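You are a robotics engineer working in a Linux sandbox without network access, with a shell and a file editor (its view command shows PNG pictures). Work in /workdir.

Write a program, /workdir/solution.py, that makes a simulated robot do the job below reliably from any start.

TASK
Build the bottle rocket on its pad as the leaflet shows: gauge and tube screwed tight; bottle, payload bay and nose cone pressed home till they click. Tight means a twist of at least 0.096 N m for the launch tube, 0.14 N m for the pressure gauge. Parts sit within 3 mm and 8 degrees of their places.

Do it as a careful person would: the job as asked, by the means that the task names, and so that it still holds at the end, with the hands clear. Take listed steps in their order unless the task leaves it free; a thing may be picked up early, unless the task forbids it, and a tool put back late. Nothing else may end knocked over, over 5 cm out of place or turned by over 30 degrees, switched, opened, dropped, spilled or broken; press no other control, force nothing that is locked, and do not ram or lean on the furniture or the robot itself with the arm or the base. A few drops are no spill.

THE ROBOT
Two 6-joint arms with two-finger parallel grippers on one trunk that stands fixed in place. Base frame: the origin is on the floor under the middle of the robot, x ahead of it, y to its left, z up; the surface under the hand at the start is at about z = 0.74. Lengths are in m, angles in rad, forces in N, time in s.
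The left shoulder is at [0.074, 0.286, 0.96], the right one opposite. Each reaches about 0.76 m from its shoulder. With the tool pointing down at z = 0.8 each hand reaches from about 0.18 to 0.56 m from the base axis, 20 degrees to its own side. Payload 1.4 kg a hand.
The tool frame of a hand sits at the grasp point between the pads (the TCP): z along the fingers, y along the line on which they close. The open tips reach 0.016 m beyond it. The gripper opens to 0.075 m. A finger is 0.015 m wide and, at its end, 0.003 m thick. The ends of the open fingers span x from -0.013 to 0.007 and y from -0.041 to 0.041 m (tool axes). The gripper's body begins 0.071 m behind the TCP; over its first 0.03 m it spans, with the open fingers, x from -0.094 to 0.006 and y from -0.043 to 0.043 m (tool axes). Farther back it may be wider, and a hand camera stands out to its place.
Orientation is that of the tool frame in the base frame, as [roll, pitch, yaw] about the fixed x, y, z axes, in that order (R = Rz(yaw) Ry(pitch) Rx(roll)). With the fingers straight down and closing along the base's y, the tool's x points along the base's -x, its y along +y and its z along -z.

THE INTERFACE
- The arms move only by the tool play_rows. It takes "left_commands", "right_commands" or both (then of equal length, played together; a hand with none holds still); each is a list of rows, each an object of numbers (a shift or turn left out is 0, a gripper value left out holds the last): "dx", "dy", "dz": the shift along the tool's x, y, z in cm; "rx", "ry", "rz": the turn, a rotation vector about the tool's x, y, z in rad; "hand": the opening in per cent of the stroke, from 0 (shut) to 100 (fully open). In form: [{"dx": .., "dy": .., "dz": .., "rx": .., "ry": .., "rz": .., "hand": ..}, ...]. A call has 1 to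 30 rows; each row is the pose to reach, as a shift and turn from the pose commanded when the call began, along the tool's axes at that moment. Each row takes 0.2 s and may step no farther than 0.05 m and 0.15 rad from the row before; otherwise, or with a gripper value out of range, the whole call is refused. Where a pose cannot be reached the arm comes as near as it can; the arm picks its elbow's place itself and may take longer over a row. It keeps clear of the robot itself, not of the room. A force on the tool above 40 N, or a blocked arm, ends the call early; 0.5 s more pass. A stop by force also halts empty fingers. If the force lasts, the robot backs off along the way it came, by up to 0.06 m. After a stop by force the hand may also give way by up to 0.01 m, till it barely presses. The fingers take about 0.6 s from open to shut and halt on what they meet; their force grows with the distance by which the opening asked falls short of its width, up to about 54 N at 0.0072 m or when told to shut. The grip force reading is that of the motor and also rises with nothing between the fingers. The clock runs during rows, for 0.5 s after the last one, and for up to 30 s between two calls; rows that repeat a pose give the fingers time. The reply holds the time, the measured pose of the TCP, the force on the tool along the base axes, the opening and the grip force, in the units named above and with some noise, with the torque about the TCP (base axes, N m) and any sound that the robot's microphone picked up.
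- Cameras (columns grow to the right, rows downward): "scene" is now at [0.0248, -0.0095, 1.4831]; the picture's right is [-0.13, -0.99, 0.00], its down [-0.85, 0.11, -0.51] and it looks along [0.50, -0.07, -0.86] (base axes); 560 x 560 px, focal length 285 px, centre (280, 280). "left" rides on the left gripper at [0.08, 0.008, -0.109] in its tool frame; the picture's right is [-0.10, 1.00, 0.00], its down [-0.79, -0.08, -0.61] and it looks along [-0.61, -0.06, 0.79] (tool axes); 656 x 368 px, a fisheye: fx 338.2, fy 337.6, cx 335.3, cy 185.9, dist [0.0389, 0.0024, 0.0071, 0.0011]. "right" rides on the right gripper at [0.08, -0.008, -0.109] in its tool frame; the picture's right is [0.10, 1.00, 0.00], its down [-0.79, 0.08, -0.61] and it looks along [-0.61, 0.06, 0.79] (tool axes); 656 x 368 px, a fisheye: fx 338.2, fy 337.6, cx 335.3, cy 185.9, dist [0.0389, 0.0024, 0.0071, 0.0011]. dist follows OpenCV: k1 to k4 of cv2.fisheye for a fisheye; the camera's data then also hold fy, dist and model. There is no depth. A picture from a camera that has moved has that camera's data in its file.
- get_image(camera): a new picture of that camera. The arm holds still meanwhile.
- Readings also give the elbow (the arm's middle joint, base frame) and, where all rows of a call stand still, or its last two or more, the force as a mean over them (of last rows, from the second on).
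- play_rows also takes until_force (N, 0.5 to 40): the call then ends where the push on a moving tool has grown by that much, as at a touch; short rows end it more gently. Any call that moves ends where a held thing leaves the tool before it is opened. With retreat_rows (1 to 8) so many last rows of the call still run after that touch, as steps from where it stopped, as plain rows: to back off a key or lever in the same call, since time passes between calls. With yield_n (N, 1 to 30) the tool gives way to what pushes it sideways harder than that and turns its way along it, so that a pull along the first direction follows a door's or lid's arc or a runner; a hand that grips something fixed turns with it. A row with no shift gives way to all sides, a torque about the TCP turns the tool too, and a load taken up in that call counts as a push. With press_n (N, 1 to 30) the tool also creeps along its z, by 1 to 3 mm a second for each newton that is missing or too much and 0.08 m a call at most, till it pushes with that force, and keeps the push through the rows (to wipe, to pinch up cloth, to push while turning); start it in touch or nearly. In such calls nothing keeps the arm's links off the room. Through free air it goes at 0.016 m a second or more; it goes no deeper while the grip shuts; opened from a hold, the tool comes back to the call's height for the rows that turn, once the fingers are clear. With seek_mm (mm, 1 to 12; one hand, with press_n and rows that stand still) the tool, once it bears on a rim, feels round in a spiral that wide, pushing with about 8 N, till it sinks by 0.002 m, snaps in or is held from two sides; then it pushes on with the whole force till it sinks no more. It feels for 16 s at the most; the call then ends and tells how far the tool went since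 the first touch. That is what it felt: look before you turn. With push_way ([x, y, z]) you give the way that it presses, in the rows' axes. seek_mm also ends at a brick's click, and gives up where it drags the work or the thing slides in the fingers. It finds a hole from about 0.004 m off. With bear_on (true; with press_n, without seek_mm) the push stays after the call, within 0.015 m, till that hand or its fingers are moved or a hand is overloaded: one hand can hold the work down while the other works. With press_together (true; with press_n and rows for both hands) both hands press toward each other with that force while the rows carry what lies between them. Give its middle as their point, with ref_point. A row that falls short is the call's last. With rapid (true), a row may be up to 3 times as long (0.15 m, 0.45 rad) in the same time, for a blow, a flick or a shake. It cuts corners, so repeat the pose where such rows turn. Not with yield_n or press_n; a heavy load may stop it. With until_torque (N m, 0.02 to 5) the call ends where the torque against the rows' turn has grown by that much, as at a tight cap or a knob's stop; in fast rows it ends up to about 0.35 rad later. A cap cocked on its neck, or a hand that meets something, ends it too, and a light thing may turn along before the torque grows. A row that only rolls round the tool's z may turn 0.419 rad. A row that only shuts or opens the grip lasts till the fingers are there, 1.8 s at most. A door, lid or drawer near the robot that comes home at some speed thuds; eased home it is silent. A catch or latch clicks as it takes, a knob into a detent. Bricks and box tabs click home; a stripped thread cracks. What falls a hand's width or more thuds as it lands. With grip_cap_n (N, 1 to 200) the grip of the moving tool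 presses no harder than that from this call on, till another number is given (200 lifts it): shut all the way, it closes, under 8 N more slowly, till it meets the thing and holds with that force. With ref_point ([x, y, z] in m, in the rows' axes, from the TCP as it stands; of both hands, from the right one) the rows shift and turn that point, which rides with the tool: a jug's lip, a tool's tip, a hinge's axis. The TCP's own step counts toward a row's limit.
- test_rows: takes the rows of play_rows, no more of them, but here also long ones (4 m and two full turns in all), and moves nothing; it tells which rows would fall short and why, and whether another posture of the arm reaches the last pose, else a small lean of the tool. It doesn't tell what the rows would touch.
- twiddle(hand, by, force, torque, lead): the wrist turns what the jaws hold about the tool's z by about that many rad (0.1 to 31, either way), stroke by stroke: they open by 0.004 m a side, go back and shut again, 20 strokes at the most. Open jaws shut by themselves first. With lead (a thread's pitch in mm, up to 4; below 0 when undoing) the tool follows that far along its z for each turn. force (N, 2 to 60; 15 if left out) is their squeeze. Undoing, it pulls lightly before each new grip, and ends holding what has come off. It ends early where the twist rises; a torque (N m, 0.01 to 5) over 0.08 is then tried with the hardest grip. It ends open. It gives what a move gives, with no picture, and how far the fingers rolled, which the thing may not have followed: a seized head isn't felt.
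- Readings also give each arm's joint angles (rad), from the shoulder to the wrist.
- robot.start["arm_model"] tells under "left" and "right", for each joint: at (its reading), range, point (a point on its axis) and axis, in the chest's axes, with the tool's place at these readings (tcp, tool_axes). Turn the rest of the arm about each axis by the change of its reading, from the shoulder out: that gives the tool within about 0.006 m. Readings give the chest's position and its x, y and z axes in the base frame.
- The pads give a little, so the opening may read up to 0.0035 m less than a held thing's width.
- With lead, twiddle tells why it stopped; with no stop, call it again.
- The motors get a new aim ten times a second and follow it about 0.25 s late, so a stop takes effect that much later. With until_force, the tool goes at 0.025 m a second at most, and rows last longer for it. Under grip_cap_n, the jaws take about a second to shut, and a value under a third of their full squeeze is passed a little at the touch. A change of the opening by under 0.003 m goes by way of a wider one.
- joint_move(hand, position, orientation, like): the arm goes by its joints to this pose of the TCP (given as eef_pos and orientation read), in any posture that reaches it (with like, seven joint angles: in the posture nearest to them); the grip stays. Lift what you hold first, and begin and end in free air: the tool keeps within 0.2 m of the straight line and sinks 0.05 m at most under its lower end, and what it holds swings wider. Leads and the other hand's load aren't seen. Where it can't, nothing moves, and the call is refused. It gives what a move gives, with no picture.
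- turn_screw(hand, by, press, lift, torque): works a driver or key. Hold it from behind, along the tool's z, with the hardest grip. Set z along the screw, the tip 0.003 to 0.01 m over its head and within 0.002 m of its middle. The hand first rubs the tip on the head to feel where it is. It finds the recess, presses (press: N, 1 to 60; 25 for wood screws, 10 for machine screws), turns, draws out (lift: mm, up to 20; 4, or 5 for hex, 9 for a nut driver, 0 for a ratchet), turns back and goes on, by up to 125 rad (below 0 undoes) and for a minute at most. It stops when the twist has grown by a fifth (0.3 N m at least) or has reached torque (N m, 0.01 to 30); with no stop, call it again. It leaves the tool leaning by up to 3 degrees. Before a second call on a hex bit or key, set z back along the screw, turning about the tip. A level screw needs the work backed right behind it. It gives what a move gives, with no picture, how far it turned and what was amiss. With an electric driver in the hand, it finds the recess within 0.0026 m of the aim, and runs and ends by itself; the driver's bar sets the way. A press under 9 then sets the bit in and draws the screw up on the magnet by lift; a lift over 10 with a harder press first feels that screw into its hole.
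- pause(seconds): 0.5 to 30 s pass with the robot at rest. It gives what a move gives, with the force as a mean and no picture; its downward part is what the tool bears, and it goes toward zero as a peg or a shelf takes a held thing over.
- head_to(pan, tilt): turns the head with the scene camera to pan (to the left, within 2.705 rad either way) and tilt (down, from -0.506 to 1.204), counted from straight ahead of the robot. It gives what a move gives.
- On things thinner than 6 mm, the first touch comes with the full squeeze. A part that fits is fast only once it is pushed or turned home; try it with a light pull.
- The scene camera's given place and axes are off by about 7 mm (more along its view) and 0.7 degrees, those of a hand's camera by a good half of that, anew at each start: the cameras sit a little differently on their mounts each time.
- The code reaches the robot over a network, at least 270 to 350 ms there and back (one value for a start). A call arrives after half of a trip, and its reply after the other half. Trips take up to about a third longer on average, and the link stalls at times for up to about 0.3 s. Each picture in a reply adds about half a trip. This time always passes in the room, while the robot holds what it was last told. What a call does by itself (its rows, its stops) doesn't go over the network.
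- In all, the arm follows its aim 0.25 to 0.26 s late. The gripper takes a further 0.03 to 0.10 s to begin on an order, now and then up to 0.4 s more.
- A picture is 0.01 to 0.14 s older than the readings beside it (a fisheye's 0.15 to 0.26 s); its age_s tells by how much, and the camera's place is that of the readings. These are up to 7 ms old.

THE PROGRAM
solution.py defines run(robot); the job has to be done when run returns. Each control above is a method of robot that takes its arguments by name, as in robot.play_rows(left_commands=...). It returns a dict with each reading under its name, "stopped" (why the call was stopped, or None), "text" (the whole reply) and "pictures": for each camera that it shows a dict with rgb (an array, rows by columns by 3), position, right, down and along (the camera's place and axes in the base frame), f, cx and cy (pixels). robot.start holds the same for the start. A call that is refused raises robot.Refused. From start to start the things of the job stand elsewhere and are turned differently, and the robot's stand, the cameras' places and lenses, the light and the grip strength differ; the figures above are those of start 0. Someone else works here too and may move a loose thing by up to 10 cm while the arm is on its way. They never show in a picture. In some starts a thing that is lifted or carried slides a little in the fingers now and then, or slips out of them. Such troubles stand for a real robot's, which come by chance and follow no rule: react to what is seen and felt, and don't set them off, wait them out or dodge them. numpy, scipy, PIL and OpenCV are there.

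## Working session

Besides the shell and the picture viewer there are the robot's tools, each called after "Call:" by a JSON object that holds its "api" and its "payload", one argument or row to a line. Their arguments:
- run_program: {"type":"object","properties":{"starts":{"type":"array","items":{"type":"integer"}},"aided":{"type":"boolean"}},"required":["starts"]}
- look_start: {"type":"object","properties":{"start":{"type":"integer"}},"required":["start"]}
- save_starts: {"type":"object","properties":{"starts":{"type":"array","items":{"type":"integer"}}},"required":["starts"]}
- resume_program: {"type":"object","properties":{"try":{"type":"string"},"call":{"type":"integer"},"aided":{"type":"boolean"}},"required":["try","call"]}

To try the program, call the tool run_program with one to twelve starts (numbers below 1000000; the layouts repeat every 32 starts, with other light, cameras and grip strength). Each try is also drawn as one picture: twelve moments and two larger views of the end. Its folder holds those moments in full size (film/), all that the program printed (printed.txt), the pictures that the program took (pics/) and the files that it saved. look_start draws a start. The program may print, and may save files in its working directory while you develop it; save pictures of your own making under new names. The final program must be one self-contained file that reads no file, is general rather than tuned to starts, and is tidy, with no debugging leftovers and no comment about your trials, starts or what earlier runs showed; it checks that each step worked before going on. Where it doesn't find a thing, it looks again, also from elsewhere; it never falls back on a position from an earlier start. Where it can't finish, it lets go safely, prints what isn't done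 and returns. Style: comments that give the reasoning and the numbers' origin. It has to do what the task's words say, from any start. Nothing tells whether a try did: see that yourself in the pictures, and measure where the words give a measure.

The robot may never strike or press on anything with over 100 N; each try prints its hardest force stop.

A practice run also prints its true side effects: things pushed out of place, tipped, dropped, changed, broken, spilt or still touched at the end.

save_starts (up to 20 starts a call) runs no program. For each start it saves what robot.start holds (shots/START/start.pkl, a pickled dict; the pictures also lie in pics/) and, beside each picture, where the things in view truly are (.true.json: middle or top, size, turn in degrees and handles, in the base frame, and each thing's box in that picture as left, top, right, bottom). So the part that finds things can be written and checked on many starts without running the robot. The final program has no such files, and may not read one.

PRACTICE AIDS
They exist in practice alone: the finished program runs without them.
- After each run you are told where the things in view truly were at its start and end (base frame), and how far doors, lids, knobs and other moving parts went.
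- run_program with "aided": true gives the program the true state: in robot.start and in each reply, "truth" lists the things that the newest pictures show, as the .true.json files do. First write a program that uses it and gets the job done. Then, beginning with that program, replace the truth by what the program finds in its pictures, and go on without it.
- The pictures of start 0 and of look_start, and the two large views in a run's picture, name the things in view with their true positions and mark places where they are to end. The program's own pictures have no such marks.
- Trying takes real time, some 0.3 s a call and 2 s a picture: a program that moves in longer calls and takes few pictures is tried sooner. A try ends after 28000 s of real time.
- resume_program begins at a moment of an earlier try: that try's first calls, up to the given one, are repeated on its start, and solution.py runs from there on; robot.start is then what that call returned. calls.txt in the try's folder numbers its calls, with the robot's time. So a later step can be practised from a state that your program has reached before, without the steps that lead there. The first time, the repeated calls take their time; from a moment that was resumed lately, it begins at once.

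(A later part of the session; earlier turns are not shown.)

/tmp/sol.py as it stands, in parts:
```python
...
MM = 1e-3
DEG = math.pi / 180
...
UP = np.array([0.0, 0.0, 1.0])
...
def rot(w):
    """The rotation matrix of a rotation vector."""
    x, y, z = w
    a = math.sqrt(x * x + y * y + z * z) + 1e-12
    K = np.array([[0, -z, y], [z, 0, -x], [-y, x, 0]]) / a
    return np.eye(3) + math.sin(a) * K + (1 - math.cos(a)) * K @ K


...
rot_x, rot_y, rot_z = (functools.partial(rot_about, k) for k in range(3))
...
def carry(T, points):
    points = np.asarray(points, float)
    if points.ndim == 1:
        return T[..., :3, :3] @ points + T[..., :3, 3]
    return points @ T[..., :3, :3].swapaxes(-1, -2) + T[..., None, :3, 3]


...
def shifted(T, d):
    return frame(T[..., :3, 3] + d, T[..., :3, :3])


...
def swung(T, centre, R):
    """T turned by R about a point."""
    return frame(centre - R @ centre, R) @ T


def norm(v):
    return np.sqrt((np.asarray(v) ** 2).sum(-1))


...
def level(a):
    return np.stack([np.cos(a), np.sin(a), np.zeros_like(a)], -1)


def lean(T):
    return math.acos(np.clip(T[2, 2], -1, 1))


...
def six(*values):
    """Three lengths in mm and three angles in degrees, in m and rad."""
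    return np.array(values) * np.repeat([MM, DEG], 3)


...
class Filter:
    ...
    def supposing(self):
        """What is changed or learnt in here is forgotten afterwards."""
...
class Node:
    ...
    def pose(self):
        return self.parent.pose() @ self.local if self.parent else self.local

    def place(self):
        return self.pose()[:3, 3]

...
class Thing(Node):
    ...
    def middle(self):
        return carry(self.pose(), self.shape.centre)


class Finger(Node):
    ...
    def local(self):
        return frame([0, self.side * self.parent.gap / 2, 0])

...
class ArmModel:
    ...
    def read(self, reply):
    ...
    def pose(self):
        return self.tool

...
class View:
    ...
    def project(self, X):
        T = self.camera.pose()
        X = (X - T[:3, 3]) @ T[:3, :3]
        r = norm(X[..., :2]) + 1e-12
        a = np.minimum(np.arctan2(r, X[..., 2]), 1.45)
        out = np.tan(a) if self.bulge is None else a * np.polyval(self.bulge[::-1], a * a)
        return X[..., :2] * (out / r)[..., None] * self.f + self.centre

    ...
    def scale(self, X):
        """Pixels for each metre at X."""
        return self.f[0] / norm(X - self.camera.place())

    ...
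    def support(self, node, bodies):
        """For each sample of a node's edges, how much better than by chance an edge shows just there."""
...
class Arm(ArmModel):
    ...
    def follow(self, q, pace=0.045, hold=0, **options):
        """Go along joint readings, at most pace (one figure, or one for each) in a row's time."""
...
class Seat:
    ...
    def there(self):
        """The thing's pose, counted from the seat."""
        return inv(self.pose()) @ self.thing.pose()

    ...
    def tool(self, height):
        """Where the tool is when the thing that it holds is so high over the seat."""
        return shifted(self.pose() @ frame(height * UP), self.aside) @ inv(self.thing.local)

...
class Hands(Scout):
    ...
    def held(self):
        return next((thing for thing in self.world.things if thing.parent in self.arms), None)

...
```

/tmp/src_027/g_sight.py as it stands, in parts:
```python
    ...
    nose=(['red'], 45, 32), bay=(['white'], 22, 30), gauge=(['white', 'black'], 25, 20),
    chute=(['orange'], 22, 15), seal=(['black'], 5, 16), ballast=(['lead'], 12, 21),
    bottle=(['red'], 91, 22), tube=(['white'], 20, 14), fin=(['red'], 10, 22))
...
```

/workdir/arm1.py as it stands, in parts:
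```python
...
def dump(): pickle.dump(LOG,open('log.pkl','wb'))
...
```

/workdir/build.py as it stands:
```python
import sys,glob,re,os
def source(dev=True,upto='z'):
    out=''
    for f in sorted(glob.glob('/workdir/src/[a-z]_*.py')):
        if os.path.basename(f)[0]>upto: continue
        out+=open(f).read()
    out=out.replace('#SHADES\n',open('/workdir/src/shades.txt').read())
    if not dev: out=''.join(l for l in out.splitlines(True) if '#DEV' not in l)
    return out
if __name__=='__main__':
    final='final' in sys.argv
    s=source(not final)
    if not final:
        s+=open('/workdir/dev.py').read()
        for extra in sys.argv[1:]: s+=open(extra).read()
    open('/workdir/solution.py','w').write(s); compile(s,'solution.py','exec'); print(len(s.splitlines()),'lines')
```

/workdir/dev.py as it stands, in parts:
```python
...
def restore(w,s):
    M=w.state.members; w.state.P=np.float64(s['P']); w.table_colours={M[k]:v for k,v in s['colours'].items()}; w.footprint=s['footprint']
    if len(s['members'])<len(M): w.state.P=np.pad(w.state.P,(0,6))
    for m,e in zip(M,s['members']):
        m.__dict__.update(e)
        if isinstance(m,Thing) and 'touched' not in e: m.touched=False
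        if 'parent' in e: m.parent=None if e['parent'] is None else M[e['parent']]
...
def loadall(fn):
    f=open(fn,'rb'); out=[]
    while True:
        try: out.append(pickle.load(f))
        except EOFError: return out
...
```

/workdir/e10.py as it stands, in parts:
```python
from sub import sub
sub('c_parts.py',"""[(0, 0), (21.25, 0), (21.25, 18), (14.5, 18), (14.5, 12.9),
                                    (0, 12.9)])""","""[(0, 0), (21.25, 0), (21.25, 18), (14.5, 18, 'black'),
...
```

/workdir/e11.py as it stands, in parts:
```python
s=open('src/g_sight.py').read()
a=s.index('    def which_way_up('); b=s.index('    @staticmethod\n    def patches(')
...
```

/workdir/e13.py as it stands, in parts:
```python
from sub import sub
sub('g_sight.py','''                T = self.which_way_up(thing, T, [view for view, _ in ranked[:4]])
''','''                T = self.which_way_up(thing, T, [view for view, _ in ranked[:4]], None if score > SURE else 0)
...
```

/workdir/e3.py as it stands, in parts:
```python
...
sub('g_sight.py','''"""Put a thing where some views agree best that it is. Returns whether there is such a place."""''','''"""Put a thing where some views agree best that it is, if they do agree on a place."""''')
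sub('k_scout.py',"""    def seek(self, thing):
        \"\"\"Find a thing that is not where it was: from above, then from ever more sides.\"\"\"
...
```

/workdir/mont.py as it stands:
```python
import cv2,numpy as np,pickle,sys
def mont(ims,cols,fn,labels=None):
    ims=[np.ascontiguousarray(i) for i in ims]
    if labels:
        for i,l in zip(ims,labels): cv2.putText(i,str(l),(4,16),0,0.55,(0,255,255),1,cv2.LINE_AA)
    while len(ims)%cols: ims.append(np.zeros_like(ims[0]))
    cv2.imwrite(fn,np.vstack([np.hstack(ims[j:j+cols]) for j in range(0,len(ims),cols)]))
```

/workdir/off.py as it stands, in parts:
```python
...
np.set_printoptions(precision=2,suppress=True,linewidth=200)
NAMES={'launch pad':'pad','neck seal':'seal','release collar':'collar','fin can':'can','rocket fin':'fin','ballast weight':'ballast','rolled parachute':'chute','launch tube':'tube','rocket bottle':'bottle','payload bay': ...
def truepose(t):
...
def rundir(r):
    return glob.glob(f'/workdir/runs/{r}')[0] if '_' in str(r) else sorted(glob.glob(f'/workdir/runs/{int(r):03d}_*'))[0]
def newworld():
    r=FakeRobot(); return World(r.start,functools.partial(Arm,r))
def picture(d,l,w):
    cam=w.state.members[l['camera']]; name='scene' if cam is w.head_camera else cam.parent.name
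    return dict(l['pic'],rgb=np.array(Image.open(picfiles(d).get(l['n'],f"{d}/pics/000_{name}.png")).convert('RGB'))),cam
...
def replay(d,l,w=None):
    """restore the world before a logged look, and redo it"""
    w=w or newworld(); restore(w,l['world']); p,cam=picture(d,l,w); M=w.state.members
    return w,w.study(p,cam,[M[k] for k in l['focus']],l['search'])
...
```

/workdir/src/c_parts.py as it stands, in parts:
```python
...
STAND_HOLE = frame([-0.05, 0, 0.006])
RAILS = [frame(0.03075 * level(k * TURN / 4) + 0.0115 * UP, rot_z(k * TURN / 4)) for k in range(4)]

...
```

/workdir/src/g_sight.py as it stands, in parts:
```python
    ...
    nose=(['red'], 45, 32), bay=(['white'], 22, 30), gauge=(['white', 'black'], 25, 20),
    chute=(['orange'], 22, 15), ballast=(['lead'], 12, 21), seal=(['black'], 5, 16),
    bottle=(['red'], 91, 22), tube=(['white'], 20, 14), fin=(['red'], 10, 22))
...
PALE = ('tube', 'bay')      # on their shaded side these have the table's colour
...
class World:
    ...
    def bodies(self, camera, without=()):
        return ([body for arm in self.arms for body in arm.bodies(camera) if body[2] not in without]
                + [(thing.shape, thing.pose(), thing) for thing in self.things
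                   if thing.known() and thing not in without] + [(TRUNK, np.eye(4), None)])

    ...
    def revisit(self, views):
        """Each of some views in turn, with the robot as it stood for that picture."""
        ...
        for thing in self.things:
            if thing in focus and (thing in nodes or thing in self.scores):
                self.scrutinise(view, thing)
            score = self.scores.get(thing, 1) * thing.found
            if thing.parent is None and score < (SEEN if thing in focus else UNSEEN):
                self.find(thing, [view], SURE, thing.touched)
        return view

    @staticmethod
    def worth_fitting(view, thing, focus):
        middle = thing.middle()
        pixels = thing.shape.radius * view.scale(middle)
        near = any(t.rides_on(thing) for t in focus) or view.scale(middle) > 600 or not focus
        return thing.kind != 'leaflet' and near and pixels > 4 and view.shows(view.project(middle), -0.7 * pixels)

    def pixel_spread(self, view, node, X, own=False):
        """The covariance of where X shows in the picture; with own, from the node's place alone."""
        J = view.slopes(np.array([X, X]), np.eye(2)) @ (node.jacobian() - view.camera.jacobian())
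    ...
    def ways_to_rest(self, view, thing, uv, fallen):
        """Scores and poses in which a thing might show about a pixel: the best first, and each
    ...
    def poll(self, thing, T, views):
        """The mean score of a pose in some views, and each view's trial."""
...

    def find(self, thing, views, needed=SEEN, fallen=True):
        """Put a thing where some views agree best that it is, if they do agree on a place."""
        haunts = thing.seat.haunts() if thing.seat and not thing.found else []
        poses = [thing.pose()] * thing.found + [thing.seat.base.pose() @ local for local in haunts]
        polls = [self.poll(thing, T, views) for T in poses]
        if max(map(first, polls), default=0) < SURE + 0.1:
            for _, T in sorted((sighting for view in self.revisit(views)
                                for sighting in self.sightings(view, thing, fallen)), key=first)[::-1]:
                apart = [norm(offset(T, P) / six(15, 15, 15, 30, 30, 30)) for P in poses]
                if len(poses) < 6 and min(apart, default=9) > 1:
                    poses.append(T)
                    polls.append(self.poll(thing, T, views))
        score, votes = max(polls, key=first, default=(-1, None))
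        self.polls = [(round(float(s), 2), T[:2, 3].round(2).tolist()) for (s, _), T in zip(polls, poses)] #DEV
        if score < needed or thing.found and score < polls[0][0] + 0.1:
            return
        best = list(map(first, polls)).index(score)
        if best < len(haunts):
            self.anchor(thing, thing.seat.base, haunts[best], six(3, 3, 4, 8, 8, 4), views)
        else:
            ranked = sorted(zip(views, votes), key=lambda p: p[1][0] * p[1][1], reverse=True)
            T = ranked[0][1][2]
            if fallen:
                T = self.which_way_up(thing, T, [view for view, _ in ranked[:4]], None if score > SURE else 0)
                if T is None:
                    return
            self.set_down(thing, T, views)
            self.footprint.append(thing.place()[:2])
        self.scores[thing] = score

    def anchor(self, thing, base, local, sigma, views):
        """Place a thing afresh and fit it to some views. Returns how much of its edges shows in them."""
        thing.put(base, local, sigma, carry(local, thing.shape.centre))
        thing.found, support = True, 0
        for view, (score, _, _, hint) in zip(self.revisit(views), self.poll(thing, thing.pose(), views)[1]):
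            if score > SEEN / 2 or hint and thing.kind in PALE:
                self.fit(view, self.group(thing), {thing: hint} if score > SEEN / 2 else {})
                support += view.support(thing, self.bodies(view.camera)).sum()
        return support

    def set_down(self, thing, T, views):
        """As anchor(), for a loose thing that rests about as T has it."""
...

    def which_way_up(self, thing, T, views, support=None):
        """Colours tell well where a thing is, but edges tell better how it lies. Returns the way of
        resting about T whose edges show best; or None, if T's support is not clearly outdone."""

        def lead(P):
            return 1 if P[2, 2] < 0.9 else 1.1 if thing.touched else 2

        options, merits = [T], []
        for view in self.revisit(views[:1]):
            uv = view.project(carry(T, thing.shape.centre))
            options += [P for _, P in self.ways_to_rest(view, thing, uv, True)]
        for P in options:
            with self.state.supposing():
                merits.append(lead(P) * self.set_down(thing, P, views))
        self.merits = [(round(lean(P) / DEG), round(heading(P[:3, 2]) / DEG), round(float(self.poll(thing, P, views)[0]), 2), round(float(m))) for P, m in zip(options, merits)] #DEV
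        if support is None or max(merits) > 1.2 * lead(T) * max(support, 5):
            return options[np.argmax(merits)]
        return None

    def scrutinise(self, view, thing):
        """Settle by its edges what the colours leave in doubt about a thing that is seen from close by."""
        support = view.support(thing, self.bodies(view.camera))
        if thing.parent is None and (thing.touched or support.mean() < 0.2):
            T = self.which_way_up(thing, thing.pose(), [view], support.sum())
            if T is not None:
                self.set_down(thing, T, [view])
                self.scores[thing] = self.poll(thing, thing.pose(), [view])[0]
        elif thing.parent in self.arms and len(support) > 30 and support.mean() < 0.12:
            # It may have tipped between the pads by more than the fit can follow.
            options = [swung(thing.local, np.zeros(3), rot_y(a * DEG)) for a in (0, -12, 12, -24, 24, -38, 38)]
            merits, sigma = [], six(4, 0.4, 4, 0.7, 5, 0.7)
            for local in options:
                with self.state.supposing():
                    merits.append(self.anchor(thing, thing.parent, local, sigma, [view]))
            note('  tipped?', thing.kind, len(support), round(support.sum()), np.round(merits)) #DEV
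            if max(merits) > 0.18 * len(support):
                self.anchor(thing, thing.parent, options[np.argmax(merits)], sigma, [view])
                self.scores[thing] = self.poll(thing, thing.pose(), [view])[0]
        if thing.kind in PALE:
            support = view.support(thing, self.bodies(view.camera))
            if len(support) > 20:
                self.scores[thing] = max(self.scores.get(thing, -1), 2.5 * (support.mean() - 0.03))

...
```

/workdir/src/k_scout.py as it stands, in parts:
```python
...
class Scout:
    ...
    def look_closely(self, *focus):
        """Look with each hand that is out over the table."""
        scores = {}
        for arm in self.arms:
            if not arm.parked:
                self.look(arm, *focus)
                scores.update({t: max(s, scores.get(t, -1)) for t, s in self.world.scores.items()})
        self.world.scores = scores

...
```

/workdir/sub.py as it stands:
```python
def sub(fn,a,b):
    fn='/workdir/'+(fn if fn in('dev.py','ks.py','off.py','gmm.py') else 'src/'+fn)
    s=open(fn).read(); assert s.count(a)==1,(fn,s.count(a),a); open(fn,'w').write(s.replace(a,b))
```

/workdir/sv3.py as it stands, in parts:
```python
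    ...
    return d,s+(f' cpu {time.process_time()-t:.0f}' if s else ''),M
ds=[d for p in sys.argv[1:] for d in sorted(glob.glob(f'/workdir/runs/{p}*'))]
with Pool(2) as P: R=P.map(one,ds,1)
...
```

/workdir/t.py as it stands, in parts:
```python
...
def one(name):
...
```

```bash
cd /workdir && export OMP_NUM_THREADS=1 OPENBLAS_NUM_THREADS=1; python3 - <<'EOF'
from sub import sub
sub('g_sight.py',"""chute=(['orange'], 22, 15), ballast=(['lead'], 12, 21), seal=(['black'], 5, 16),""","""chute=(['orange'], 22, 15), seal=(['black'], 5, 16), ballast=(['lead'], 12, 21),""")
EOF
python3 t.py seal 1009,1007,1006,1001; cat rp.py; grep -n "" runs/032_start39/log.txt | sed -n '/\[48[0-9]\]/,/\[52[0-9]\]/p' | cut -c1-170 | head -60
```

```text
1001 TRUE 0.68 w5.3 sup 290 mean 0.55;
1006 TRUE 0.68 w5.5 sup 214 mean 0.44; [ 0.83 -0.38] 0.30 w2.8 sup 18 mean 0.08; [ 0.84 -0.4 ] 0.44 w2.5 sup 8 mean 0.05; [0.82 0.61] 0.33 w1.4 sup 13 mean 0.15; [0.63 0.62] 0.28 w2.6 sup 9 mean 0.06;
1007 TRUE 0.76 w6.0 sup 261 mean 0.48; [0.84 0.62] 0.35 w1.4 sup 11 mean 0.12; [0.64 0.62] 0.31 w2.5 sup 6 mean 0.03; [0.71 0.62] 0.28 w1.2 sup 6 mean 0.05; [0.77 0.62] 0.33 w1.5 sup 13 mean 0.13;
1009 TRUE 0.68 w4.8 sup 151 mean 0.41;
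# replay looks with the present code: rp.py [touched] RUN:n,n ...
exec(open('/workdir/off.py').read())
def note(*a): print('   ',*a)
for a in sys.argv[1:]:
    if a=='touched': continue
    r,ns=a.split(':'); d=rundir(r); L={l['n']:l for l in loadall(d+'/looks.pkl')}
    for n in map(int,ns.split(',')):
        l=L[n]; w=newworld()
        if 'touched' in sys.argv:
            for k in l['focus']: l['world']['members'][k]['touched']=True
        t0=time.process_time(); w.merits=None; w,v=replay(d,l,w); s=f'{r}:{n} {time.process_time()-t0:.1f}s'
        for k in l['focus']:
            t=w.state.members[k]; c=[x for x in l['truth'] or [] if NAMES.get(x['name'])==t.kind]
            if c:
                x=min(c,key=lambda x:norm(t.middle()-x['centre'])); s+=f" | {t.kind} sc {w.scores.get(t,np.nan):.2f} sup {v.support(t,w.bodies(v.camera)).mean() if t.known() else 0:.2f} e{((t.middle()-x['centre'])*1e3).round()} tilt {lean(t.pose())/DEG:.0f}/{x['tilt']} yaw {heading(t.pose()[:3,0])/DEG:.0f}/{x['yaw']}"
        print(s,w.merits or '')
348:[482] look r | fin 0.92 e[6.9 1.9 0.3] t0/0
349:[487] look r | fin 0.92 e[6.9 1.9 0.3] t0/0
350:[489] gap 3.6
351:[491] look r | fin 0.83 e[7.3 1.2 7.5] t2/2
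352:[491] leg 2.6 right tilt 31 goal
353:[493] look r | can 0.96 e[7.6 2.8 0.6] t0/0 | fin 0.85 e[ 6.   1.5 10.7] t1/1
354:[495] helper worth 2.7 far 0.2
355:[497] look l | can 0.97 e[7.6 2.7 0.7] t0/0 | fin 0.82 e[7.1 1.7 9.3] t2/3
356:[498] look r | can 0.95 e[ 7.6  2.9 -0.3] t0/0 | fin 0.90 e[7.1 1.7 9.2] t2/3
357:[499]   to 48.3 h 60.4 off [5.9 2.7] [ 1.1 -2.1 -0. ] F [-0.6  0.   4.5] 
358:[500]   to 44.3 h 60.0 off [4.7 3.8] [ 1.1 -2.   0. ] F [-0.5 -1.3  4.7] 
359:[501] look l | can 0.96 e[ 7.6  2.8 -0.2] t0/0 | fin 0.80 e[7.3 2.1 8.3] t3/3
360:[502] look r | can 0.95 e[ 7.6  2.9 -0.2] t0/0 | fin 0.92 e[7.4 2.  8.2] t3/3
361:[503]   to 40.3 h 59.7 off [6.  2.7] [ 1.2 -2.  -0.4] F [-2.4 -2.5  5.2] 
362:[504]   to 36.3 h 60.0 off [5.5 3.6] [ 1.3 -2.3 -0.2] F [0.  1.6 7.8] 
363:[505]   to 32.3 h 59.4 off [6.4 2.7] [ 1.5 -2.6 -0.5] F [-2.7 -1.5  6.4] 
364:[506]   to 28.3 h 59.2 off [6.1 3.2] [ 1.7 -2.7 -0.4] F [-0.9 -0.7  9.4] 
365:[507]   to 24.3 h 58.9 off [6.6 2.8] [ 1.8 -2.8 -0.3] F [-3.6 -2.6 10.1] 
366:[508]   to 20.3 h 59.0 off [6.7 3.3] [ 1.9 -2.9 -0.2] F [-0.8  0.7 12. ] 
367:[508] aligned fin in 7 aside [0. 0. 0.] miss 7.5 h 59.0
368:[509]   to 16.3 h 59.0 off [7.2 4. ] [ 2.  -3.1 -0.2] F [ 0.2  0.2 13. ] 
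369:[512]   tipped? fin 202 5 [58. 13. 11.  1.  1.  4.  0.]
370:[512] look l | can 0.88 e[15.6  6.9 -3.2] t0/11 | fin 0.68 e[5.7 0.2 1.4] t3/3
371:[513] look r | can 0.91 e[15.5  6.7 -3.3] t0/11 | fin 0.89 e[6.9 1.7 1.8] t3/3
372:[514]   to 53.0 h 47.9 off [-12.3 -12.8] [-2.3  1.8  0. ] F [-2.4 -2.7 -1.2] 
373:[515]   to 52.7 h 51.0 off [-4.1 -3.3] [-1.4  1.1  0.6] F [-1.5 -2.7 -0.1] 
374:[516] look l | can 0.82 e[14.5  6.7 -3.3] t0/10 | fin 0.75 e[7.3 2.3 1.1] t2/2
375:[517] look r | can 0.93 e[14.5  6.7 -3.3] t0/10 | fin 0.94 e[7.4 2.7 1.2] t2/2
376:[518]   to 51.4 h 51.9 off [-1.   0.2] [-0.6  0.7  0.4] F [-2.6 -1.8 -1.7] 
377:[519]   to 49.6 h 52.7 off [1.9 2.2] [-0.1  0.1  0.5] F [1.1 0.9 2.9] 
378:[520]   to 47.4 h 52.6 off [3.  2.1] [ 0.3 -0.4  0.1] F [0.9 1.7 3. ] 
```

```bash
cd /workdir && export OMP_NUM_THREADS=1 OPENBLAS_NUM_THREADS=1; python3 - <<'EOF'
from sub import sub
sub('g_sight.py',"""        score, votes = max(polls, key=first, default=(-1, None))
        self.polls = [(round(float(s), 2), T[:2, 3].round(2).tolist()) for (s, _), T in zip(polls, poses)] #DEV
        if score < needed or thing.found and score < polls[0][0] + 0.1:
            return
        best = list(map(first, polls)).index(score)
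        if best < len(haunts):
""","""        self.polls = [(round(float(s), 2), T[:2, 3].round(2).tolist()) for (s, _), T in zip(polls, poses)] #DEV
        top = max(map(first, polls), default=-1)
        if top < needed or thing.found and top < polls[0][0] + 0.1:
            return
        # Between places whose colours do about equally well, the edges decide.
        rivals = [i for i, (score, _) in enumerate(polls) if score >= max(needed, top - 0.2)]
        best = rivals[0] if len(rivals) == 1 else max(rivals, key=lambda i: self.merit(
            self.anchor, thing, None, poses[i], six(10, 10, 2, 3, 3, 6), views))
        score, votes = polls[best]
        if best < len(haunts):
""")
sub('g_sight.py',"""    def anchor(self, thing, base, local, sigma, views):""","""    def merit(self, place, *arguments):
        \"\"\"What anchor() or set_down() would return; nothing is changed.\"\"\"
        with self.state.supposing():
            return place(*arguments)

    def anchor(self, thing, base, local, sigma, views):""")
sub('g_sight.py',"""        options, merits = [T], []
        for view in self.revisit(views[:1]):
            uv = view.project(carry(T, thing.shape.centre))
            options += [P for _, P in self.ways_to_rest(view, thing, uv, True)]
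        for P in options:
            with self.state.supposing():
                merits.append(lead(P) * self.set_down(thing, P, views))
""","""        options = [T]
        for view in self.revisit(views[:1]):
            uv = view.project(carry(T, thing.shape.centre))
            options += [P for _, P in self.ways_to_rest(view, thing, uv, True)]
        merits = [lead(P) * self.merit(self.set_down, thing, P, views) for P in options]
""")
EOF
cat > hs.py <<'EOF'
# held looks: would a fresh anchor do better?
exec(open('/workdir/off.py').read())
from multiprocessing import Pool
def one(d):
    out=[]; w=newworld(); k=0
    for l in loadall(d+'/looks.pkl'):
        M=l['world']['members']; held=[f for f in l['focus'] if M[f]['parent'] in (0,2)]
        if not held or not l['truth']: continue
        restore(w,l['world']); t=w.state.members[held[0]]; c=[x for x in l['truth'] if NAMES.get(x['name'])==t.kind]
        if not c: continue
        x=min(c,key=lambda x:norm(t.middle()-x['centre'])); k+=1
        if abs(t.middle()[2]-x['centre'][2])<.003 and k%6: continue
        w,v=replay(d,l,w); s=v.support(t,w.bodies(v.camera)); e0=(t.middle()-x['centre'])*1e3; l0=t.local; R=[]
        if len(s)<30: continue
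        for dz in (0,-.007):
            with w.state.supposing():
                m=w.anchor(t,t.parent,shifted(t.local,dz*t.parent.tool[2,:3]),six(4,.4,4,.7,5,.7),[v]); R.append((m,(t.middle()-x['centre'])[2]*1e3,norm(carry(t.local,t.shape.centre)-carry(l0,t.shape.centre))*1e3))
        out.append((d[14:],l['n'],t.kind,v.camera.parent is t.parent,len(s),s.sum(),e0[2],R))
    return out
ds=[d for p in sys.argv[1:] for d in sorted(glob.glob(f'/workdir/runs/{p}*'))]
with Pool(2) as P: R=sum(P.map(one,ds,1),[])
pickle.dump(R,open('hs.pkl','wb')); print(len(R))
for d,n,k,own,N,s,e,r in R:
    b=max(r)
    if abs(e)>3.5 or b[0]>1.15*s+3 and b[2]>2: print(d[-7:],n,k,'own' if own else 'hlp',N,'%.0f e%.1f'%(s,e),' '.join('[%.0f e%.1f d%.1f]'%x for x in r))
EOF
python3 -c "
exec(open('/workdir/off.py').read())
w=newworld(); print([type(m).__name__ for m in w.state.members][:7])"; time python3 hs.py 032_start39 032_start33 032_start42 032_start32 | cut -c1-110
```

```text
['Arm', 'Node', 'Arm', 'Node', 'Node', 'Node', 'Thing']
122
start39 491 fin own 150 64 e7.3 [69 e6.0 d4.3] [78 e1.0 d6.3]
start39 493 fin own 152 59 e10.7 [78 e6.5 d5.2] [85 e2.9 d7.8]
start39 498 fin own 151 63 e9.2 [82 e4.5 d5.4] [87 e1.6 d7.7]
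start39 501 fin hlp 225 41 e8.3 [93 e1.2 d7.0] [92 e1.1 d7.2]
start39 502 fin own 156 63 e8.2 [81 e4.2 d4.6] [84 e1.1 d7.1]
start33 257 seal own 237 68 e0.5 [87 e-1.0 d2.9] [93 e-1.8 d4.6]
start33 264 seal own 239 80 e0.9 [97 e-0.0 d1.5] [104 e-0.9 d3.1]
start42 289 tube own 145 50 e-11.4 [54 e-16.1 d4.7] [53 e-22.1 d10.7]
start42 293 tube own 134 50 e-10.2 [53 e-14.6 d4.3] [53 e-21.1 d10.9]
start42 294 tube hlp 116 26 e-10.4 [31 e-9.9 d0.6] [24 e-18.5 d8.1]
start42 297 tube own 143 50 e-10.3 [55 e-14.9 d4.7] [54 e-21.1 d10.8]
start42 298 tube hlp 113 31 e-10.2 [32 e-8.6 d1.6] [28 e-17.4 d7.3]
start42 392 seal own 123 15 e4.6 [16 e4.6 d0.2] [20 e4.4 d1.0]
start42 806 fin own 98 17 e1.1 [35 e2.3 d4.2] [34 e1.2 d3.8]
start42 979 ballast hlp 63 13 e0.8 [11 e-0.5 d1.5] [19 e-3.1 d3.9]
real	0m21.341s
user	0m37.513s
sys	0m0.240s
```

```bash
cd /workdir && grep -n -i -B6 -A12 "robot's body" runs/032_start42/log.txt | cut -c1-210 | head -50; cat body.py; grep -c "robot's body" runs/*/log.txt | grep -v ':0'
```

```text
24-[61] stroke -1.40 of -1.40 M [-13. -12.   5.] F [-1.1  2.3  0.4] lag 6
25-[65] look l | gauge 0.33 e[2.9 1.3 1. ] t0/0
26-[65] mark
27-[67] look l | gauge 0.78 e[2.8 1.1 0.6] t0/0
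28-[73] look l | gauge 0.75 e[2.9 0.8 0.6] t0/0
29-[76] gap 38.6
30:[78]   >> left hand out of reach, approached as far as the arm can: row 1 (row 1: the arm would meet the robot's body; short by 0.001 m and 0.087 rad)
31-[78] stroke -2.82 of -3.14 M [ 5. 11.  8.] F [ 0.4 -1.   3.8] lag 0
32:[79]   >> left hand out of reach, approached as far as the arm can: row 1 (row 1: the arm would meet the robot's body; short by 0.004 m and 0.052 rad)
33-[79] TROUBLE the left arm was stopped: out of reach
34-[83] look l | gauge 0.52 e[2.9 1.1 0.3] t0/0
35-[83] === gauge
36-[83] === screw gauge
37-[87] look r | gauge 0.45 e[ 2.9  0.8 -0. ] t0/0
38-[94] look r | gauge 0.29 e[ 2.9  0.7 -0.2] t0/0
39-[97] gap 39.0
40:[98]   >> right hand out of reach, approached as far as the arm can: row 1 (row 1: the arm would meet the robot's body; short by 0.003 m and 0.07 rad)
41-[98] stroke -0.01 of -3.14 M [-4.  1.  7.] F [1.3 1.9 0.8] lag 0
42:[99]   >> right hand out of reach, approached as far as the arm can: row 1 (row 1: the arm would meet the robot's body; short by 0.009 m and 0.052 rad)
43-[99] TROUBLE the right arm was stopped: out of reach
44:[100]   >> right hand out of reach, approached as far as the arm can: row 1 (row 1: the arm would meet the robot's body; short by 0.006 m and 0.0 rad)
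45-[100] === aside gauge
46-[100] leg 2.6 right tilt 10 goal
47-[102]   tipped? gauge 294 34 [27. 23. 43.  8. -0. -2. -9.]
48-[102] look r | gauge 0.44 e[ 2.4 -2.5  0.3] t3/0
49-[105]   to 8.0 h 25.1 off [17.8  6.4] [ 1.3 -4.  -0. ] F [-1.9  3.4 19.3] 
50-[106]   to 4.0 h 24.4 off [17.9  5.9] [ 1.4 -4.   0. ] F [-3.8  5.5 23.6] 
51-[110] look r | gauge 0.13 e[ 34.6 -14.7 -27. ] t0/0
52-[110] === gauge
53-[110] leg 3.3 right tilt 0 goal
54-[112] look r | gauge 0.16 e[  5.8  12.3 -27. ] t0/0
55-[112] TROUBLE the gauge is not where it was
56-[112] === gauge
exec(open('/workdir/off.py').read())
def room(m):
    side=1 if m['arm']=='left' else -1; pts,_,T=forward(side,m['q']); b=np.vstack([placed(T,hand_balls(.05)),link_balls(pts)]); d=TRUNK.distance(b[:,:3])-b[:,3]; i=d.argmin()
    return d[i],i,b[i]
rows=[]
for d in sorted(glob.glob('runs/0[23]*')):
    if not os.path.exists(d+'/moves.pkl'): continue
    for m in loadall(d+'/moves.pkl'):
        if 'q' not in m: continue
        r=room(m)
        if m.get('stopped') and 'reach' in str(m['stopped']): print(d[5:],m['n'],m['arm'],'room %.0f'%(r[0]*1e3),r[1],r[2],'tool',m['read'][:3,3],'x',m['read'][:3,0],'q',m['q'])
        elif r[0]<.03: rows.append((round(r[0]*1e3),d[5:],m['n'],r[1],r[2].round(3).tolist()))
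for r in sorted(rows)[:25]: print(r)
runs/032_start42/log.txt:5
```

```bash
cd /workdir && export OMP_NUM_THREADS=1 OPENBLAS_NUM_THREADS=1; python3 - <<'EOF'
from sub import sub
# --- held things: slides
s=open('src/g_sight.py').read()
a=s.index("        elif thing.parent in self.arms and len(support) > 30 and support.mean() < 0.12:")
b=s.index("        if thing.kind in PALE:\n            support = view.support")
s=s[:a]+'''        elif thing.parent in self.arms and len(support) > 30:
            # It may have slid or tipped between the pads by more than the fit can follow.
            slides = (0, -7, 7) * bool(thing.kind != 'seal' or support.mean() < 0.12)
            tips = (-12, 12, -24, 24, -38, 38) * bool(support.mean() < 0.12)
            self.reconsider(view, thing, support, six(4, 0.4, 4, 0.7, 5, 0.7),
                            [shifted(thing.local, mm * MM * thing.parent.tool[2, :3]) for mm in slides]
                            + [swung(thing.local, np.zeros(3), rot_y(a * DEG)) for a in tips])
        elif thing.kind == 'can' and thing.built and len(support) > 30:
            # A fin that bears on its rim can cock it on the collar.
            self.reconsider(view, thing, support, six(2, 2, 2, 5, 5, 5),
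                            [swung(thing.local, thing.local[:3, 3], rot(12 * DEG * level(a * DEG)))
                             for a in range(0, 360, 60)] * bool(support.mean() < 0.2))
'''+s[b:]
s=s.replace('''    @staticmethod
    def patches(''','''    def reconsider(self, view, thing, support, sigma, options):
        """Move a thing to one of some other places on its parent, if its edges show clearly better there."""
        merits = [self.merit(self.anchor, thing, thing.parent, local, sigma, [view]) for local in options]
        if max(merits, default=0) > max(0.18 * len(support), 1.2 * support.sum() + 4):
            note('  reconsider', thing.kind, len(support), round(support.sum()), np.round(merits)) #DEV
            self.anchor(thing, thing.parent, options[np.argmax(merits)], sigma, [view])
            self.scores[thing] = self.poll(thing, thing.pose(), [view])[0]

    @staticmethod
    def patches(''')
open('src/g_sight.py','w').write(s)
sub('k_scout.py','''        """Look with each hand that is out over the table."""
        scores = {}
        for arm in self.arms:
''','''        """Look with each hand that is out over the table. The view from the side has the last word."""
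        scores = {}
        for arm in sorted(self.arms, key=lambda arm: arm is not focus[0].parent):
''')
EOF
cat > cs.py <<'EOF'
# looks at the built can: support now, and of cocked poses
exec(open('/workdir/off.py').read())
from multiprocessing import Pool
LOGS=[]
def note(*a): LOGS.append(' '.join(map(str,a)))
def one(d):
    out=[]; w=newworld(); k=0
    for l in loadall(d+'/looks.pkl'):
        M=l['world']['members']; f=[f for f in l['focus'] if M[f]['kind']=='can' and M[f]['built']]
        c=[x for x in l['truth'] or [] if x['name']=='fin can']
        if not f or not c: continue
        k+=1
        if k%3 and not 505<l['n']<520: continue
        LOGS.clear(); w,v=replay(d,l,w); t=w.parts['can']; s=v.support(t,w.bodies(v.camera))
        out.append((d[14:],l['n'],c[0]['tilt'],lean(t.pose())/DEG,len(s),s.mean(),list(LOGS)))
    return out
ds=[d for p in sys.argv[1:] for d in sorted(glob.glob(f'/workdir/runs/{p}*'))]
with Pool(2) as P: R=sum(P.map(one,ds,1),[])
print(len(R),'support of upright',np.percentile([r[5] for r in R if r[2]<3],[0,5,25,50]))
k=0
for r in R:
    if r[2]>3 or r[3]>3 or r[6]:
        k+=1
        if k<30: print(r[0][-7:],r[1],'true',r[2],'est %.0f n %d sup %.2f'%r[3:6],r[6])
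EOF
time python3 cs.py 032_start39 032_start33 032_start42 032_start32 032_start37 | cut -c1-170
```

```text
122 support of upright [0.09 0.15 0.26 0.31]
start39 498 true 0 est 0 n 144 sup 0.31 ['  reconsider fin 151 63 [82. 87. 74.]']
start39 512 true 11 est 0 n 131 sup 0.02 ['  reconsider fin 204 5 [59. 65. 42. 13. 13.  3.  2.  1.  1.]']
start39 513 true 11 est 0 n 149 sup 0.12 []
start39 516 true 10 est 0 n 131 sup 0.02 []
start39 517 true 10 est 0 n 130 sup 0.15 []
start39 532 true 15 est 0 n 141 sup 0.01 ['  reconsider fin 210 49 [76. 74. 71.]']
start39 547 true 15 est 0 n 149 sup 0.09 []
start39 560 true 15 est 0 n 126 sup 0.01 []
start39 565 true 15 est 1 n 142 sup 0.08 []
start39 577 true 15 est 1 n 124 sup 0.02 []
start39 592 true 16 est 1 n 143 sup 0.11 []
start39 609 true 16 est 1 n 124 sup 0.01 []
start39 614 true 16 est 1 n 139 sup 0.10 []
start39 628 true 16 est 1 n 121 sup 0.03 []
start39 638 true 16 est 1 n 141 sup 0.11 []
start39 654 true 16 est 10 n 143 sup 0.17 ['  reconsider can 123 3 [ 3.  1.  3.  5. 10. 25.]']
start39 659 true 16 est 1 n 145 sup 0.13 []
start39 670 true 16 est 1 n 121 sup 0.02 []
start39 692 true 16 est 1 n 124 sup 0.02 []
start39 697 true 16 est 14 n 170 sup 0.16 ['  reconsider can 144 16 [15.  5. 12. 16.  6. 26.]']
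start39 709 true 16 est 1 n 124 sup 0.03 ['  reconsider fin 220 65 [83. 82. 84.]']
start39 718 true 16 est 1 n 141 sup 0.13 []
start39 731 true 16 est 1 n 124 sup 0.02 []
start39 736 true 16 est 1 n 134 sup 0.13 []
start39 753 true 16 est 1 n 126 sup 0.03 ['  reconsider fin 229 58 [90. 90. 90.]']
start39 764 true 16 est 1 n 140 sup 0.12 []
start39 777 true 16 est 1 n 125 sup 0.02 []
start39 782 true 16 est 1 n 135 sup 0.12 []
start39 796 true 16 est 0 n 127 sup 0.04 ['  reconsider fin 230 55 [83. 82. 86.]']
real	0m54.888s
user	1m22.243s
sys	0m0.287s
```

```bash
cd /workdir && export OMP_NUM_THREADS=1 OPENBLAS_NUM_THREADS=1; cat > t.py <<'EOF'
exec(open('/workdir/off.py').read())
d=rundir('032_start39'); ims=[]; L={l['n']:l for l in loadall(d+'/looks.pkl')}
for n in (501,516,517,560,565):
    w,v=replay(d,L[n]); uv=v.project(w.parts['can'].middle()); h=int(v.scale(w.parts['can'].middle())*.075)
    M=np.float32([[160/h,0,160-uv[0]*160/h],[0,160/h,160-uv[1]*160/h]]); im=cv2.warpAffine(picture(d,L[n],w)[0]['rgb'][...,::-1],M,(320,320),flags=cv2.INTER_CUBIC); ims.append(np.uint8(255*(im/255)**.7))
    print(n,[(x['name'],x['centre'],x['tilt'],x['yaw']) for x in L[n]['truth'] if x['name'] in('fin can','release collar')])
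cv2.imwrite('v/a.png',np.hstack(ims))
EOF
python3 t.py
```

```text
501 [('release collar', [0.45, 0.075, 0.785], 0, 73.0), ('fin can', [0.451, 0.076, 0.832], 0, 19.0)]
516 [('release collar', [0.45, 0.076, 0.785], 0, 73.0), ('fin can', [0.444, 0.072, 0.835], 10, 21.0)]
517 [('release collar', [0.45, 0.076, 0.785], 0, 73.0), ('fin can', [0.444, 0.072, 0.835], 10, 21.0)]
560 [('release collar', [0.451, 0.075, 0.785], 0, 73.0), ('fin can', [0.44, 0.07, 0.834], 15, 24.0)]
565 [('release collar', [0.451, 0.075, 0.785], 0, 73.0), ('fin can', [0.44, 0.07, 0.834], 15, 24.0)]
```

View /workdir/v/a.png

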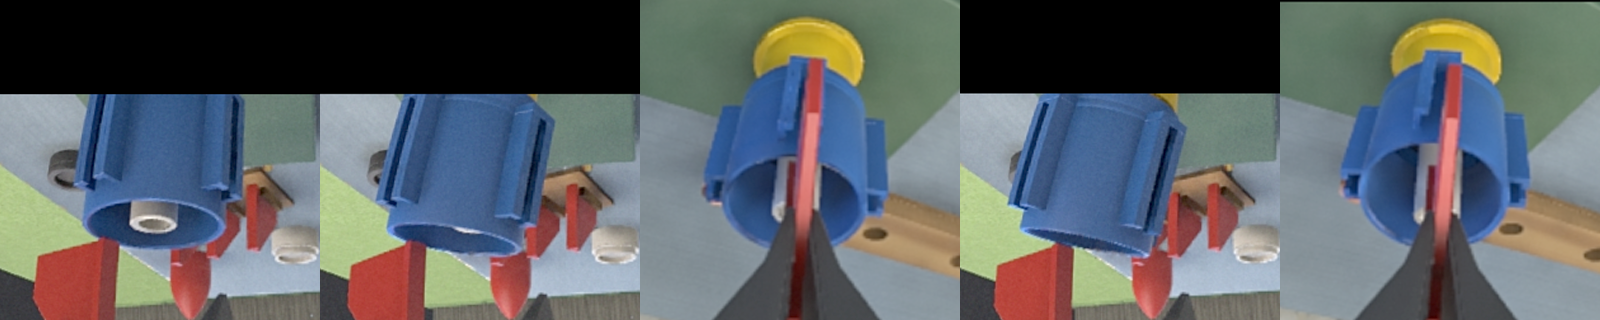

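```bash
cd /workdir && export OMP_NUM_THREADS=1 OPENBLAS_NUM_THREADS=1; for d in runs/03[012]*; do echo -n "$(basename $d): "; grep -o "can [0-9.na-]* e[^|]* t[0-9]*/[0-9]*" $d/log.txt | sed 's/.*\///' | sort -n | uniq -c | awk '{printf "%s:%s ",$2,$1}'; echo; done
python3 - <<'EOF'
from sub import sub
sub('g_sight.py',"""            self.reconsider(view, thing, support, six(2, 2, 2, 5, 5, 5),
                            [swung(thing.local, thing.local[:3, 3], rot(12 * DEG * level(a * DEG)))
                             for a in range(0, 360, 60)] * bool(support.mean() < 0.2))
""","""            cocked = [swung(shifted(thing.local, 0.003 * UP), CAN_PIVOT, rot(12 * DEG * level(a * DEG)))
                      for a in range(0, 360, 45)]
            self.reconsider(view, thing, support, six(3, 3, 2, 4, 4, 5), cocked * bool(support.mean() < 0.17))
""")
sub('c_parts.py',"RAILS = [","CAN_PIVOT = 0.024 * UP      # over the collar's foot; the can rocks about it as on a ball\nRAILS = [")
EOF
python3 cs.py 032_start39  | cut -c1-170
```

```text
030_start12: 0:136 1:3 
030_start2: 
030_start3: 0:67 1:2 
030_start4: 0:48 1:1 3:5 
030_start8: 0:66 1:2 
031_start3: 0:2 1:1 
031_start4: 0:3 
031_start6: 0:2 1:1 
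031_start8: 0:3 
032_start32: 0:37 1:5 
032_start33: 0:34 1:5 
032_start34: 0:31 1:2 
032_start37: 0:51 
032_start38: 0:31 1:2 
032_start39: 0:12 1:3 10:2 11:2 12:2 15:12 16:169 
032_start42: 0:62 1:4 2:1 
032_start44: 
66 support of upright [0.31 0.31 0.31 0.31]
start39 498 true 0 est 0 n 144 sup 0.31 ['  reconsider fin 151 63 [82. 87. 74.]']
start39 512 true 11 est 0 n 131 sup 0.02 ['  reconsider fin 204 5 [59. 65. 42. 13. 13.  3.  2.  1.  1.]']
start39 513 true 11 est 12 n 155 sup 0.22 ['  reconsider can 149 18 [20.  5. 11. 10.  8.  1.  3. 33.]']
start39 516 true 10 est 0 n 131 sup 0.02 []
start39 517 true 10 est 11 n 161 sup 0.21 ['  reconsider can 130 20 [15.  6.  6.  9. 11.  2.  8. 35.]']
start39 532 true 15 est 0 n 141 sup 0.01 ['  reconsider fin 210 49 [76. 74. 71.]']
start39 547 true 15 est 14 n 187 sup 0.19 ['  reconsider can 149 13 [17. 10. 12.  9.  6.  3.  6. 35.]']
start39 560 true 15 est 12 n 136 sup 0.21 ['  reconsider can 126 1 [13.  3. -1.  2.  6. 12. 19. 29.]']
start39 565 true 15 est 14 n 178 sup 0.18 ['  reconsider can 142 11 [17.  8. 12.  5. 12.  3.  2. 31.]']
start39 577 true 15 est 12 n 138 sup 0.27 ['  reconsider can 124 2 [10.  4.  2.  2.  7. 10. 18. 37.]']
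start39 592 true 16 est 13 n 176 sup 0.20 ['  reconsider can 143 15 [17.  6. 12. 10. 11.  5.  5. 36.]']
start39 609 true 16 est 12 n 129 sup 0.28 ['  reconsider can 124 2 [ 9.  2.  2.  2.  8. 12. 18. 35.]']
start39 614 true 16 est 14 n 159 sup 0.21 ['  reconsider can 139 13 [16.  8. 12.  9. 14.  4.  4. 34.]']
start39 628 true 16 est 12 n 121 sup 0.25 ['  reconsider can 121 3 [ 7.  4.  1.  2.  9. 10. 12. 31.]']
start39 638 true 16 est 14 n 179 sup 0.19 ['  reconsider can 141 15 [12.  5. 12. 10. 14.  4.  6. 34.]']
start39 654 true 16 est 13 n 135 sup 0.25 ['  reconsider can 123 3 [ 9.  5.  1.  2.  8. 12. 13. 34.]']
start39 659 true 16 est 15 n 171 sup 0.31 ['  reconsider can 145 19 [13.  7.  5. 13. 16.  6.  9. 53.]']
start39 670 true 16 est 11 n 134 sup 0.19 ['  reconsider can 121 2 [ 9.  5.  1.  0.  8. 12.  6. 25.]']
start39 692 true 16 est 1 n 124 sup 0.02 []
start39 697 true 16 est 15 n 169 sup 0.31 ['  reconsider can 144 16 [10.  5.  9.  8. 13.  8.  8. 52.]']
start39 709 true 16 est 1 n 124 sup 0.03 ['  reconsider fin 220 65 [83. 82. 84.]']
start39 718 true 16 est 15 n 165 sup 0.30 ['  reconsider can 141 18 [10.  5. 10. 13. 13.  8. 11. 49.]']
start39 731 true 16 est 1 n 124 sup 0.02 []
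start39 736 true 16 est 15 n 163 sup 0.28 ['  reconsider can 134 17 [10.  5.  7.  9. 12.  6.  8. 46.]']
start39 753 true 16 est 1 n 126 sup 0.03 ['  reconsider fin 229 58 [90. 90. 90.]']
start39 764 true 16 est 15 n 164 sup 0.31 ['  reconsider can 140 17 [11.  5.  9. 13. 14.  4. 11. 51.]']
start39 777 true 16 est 1 n 125 sup 0.02 []
start39 782 true 16 est 15 n 161 sup 0.29 ['  reconsider can 135 17 [ 9.  4.  6. 11. 13.  6. 12. 47.]']
start39 796 true 16 est 0 n 127 sup 0.04 ['  reconsider fin 230 55 [83. 82. 86.]']
```

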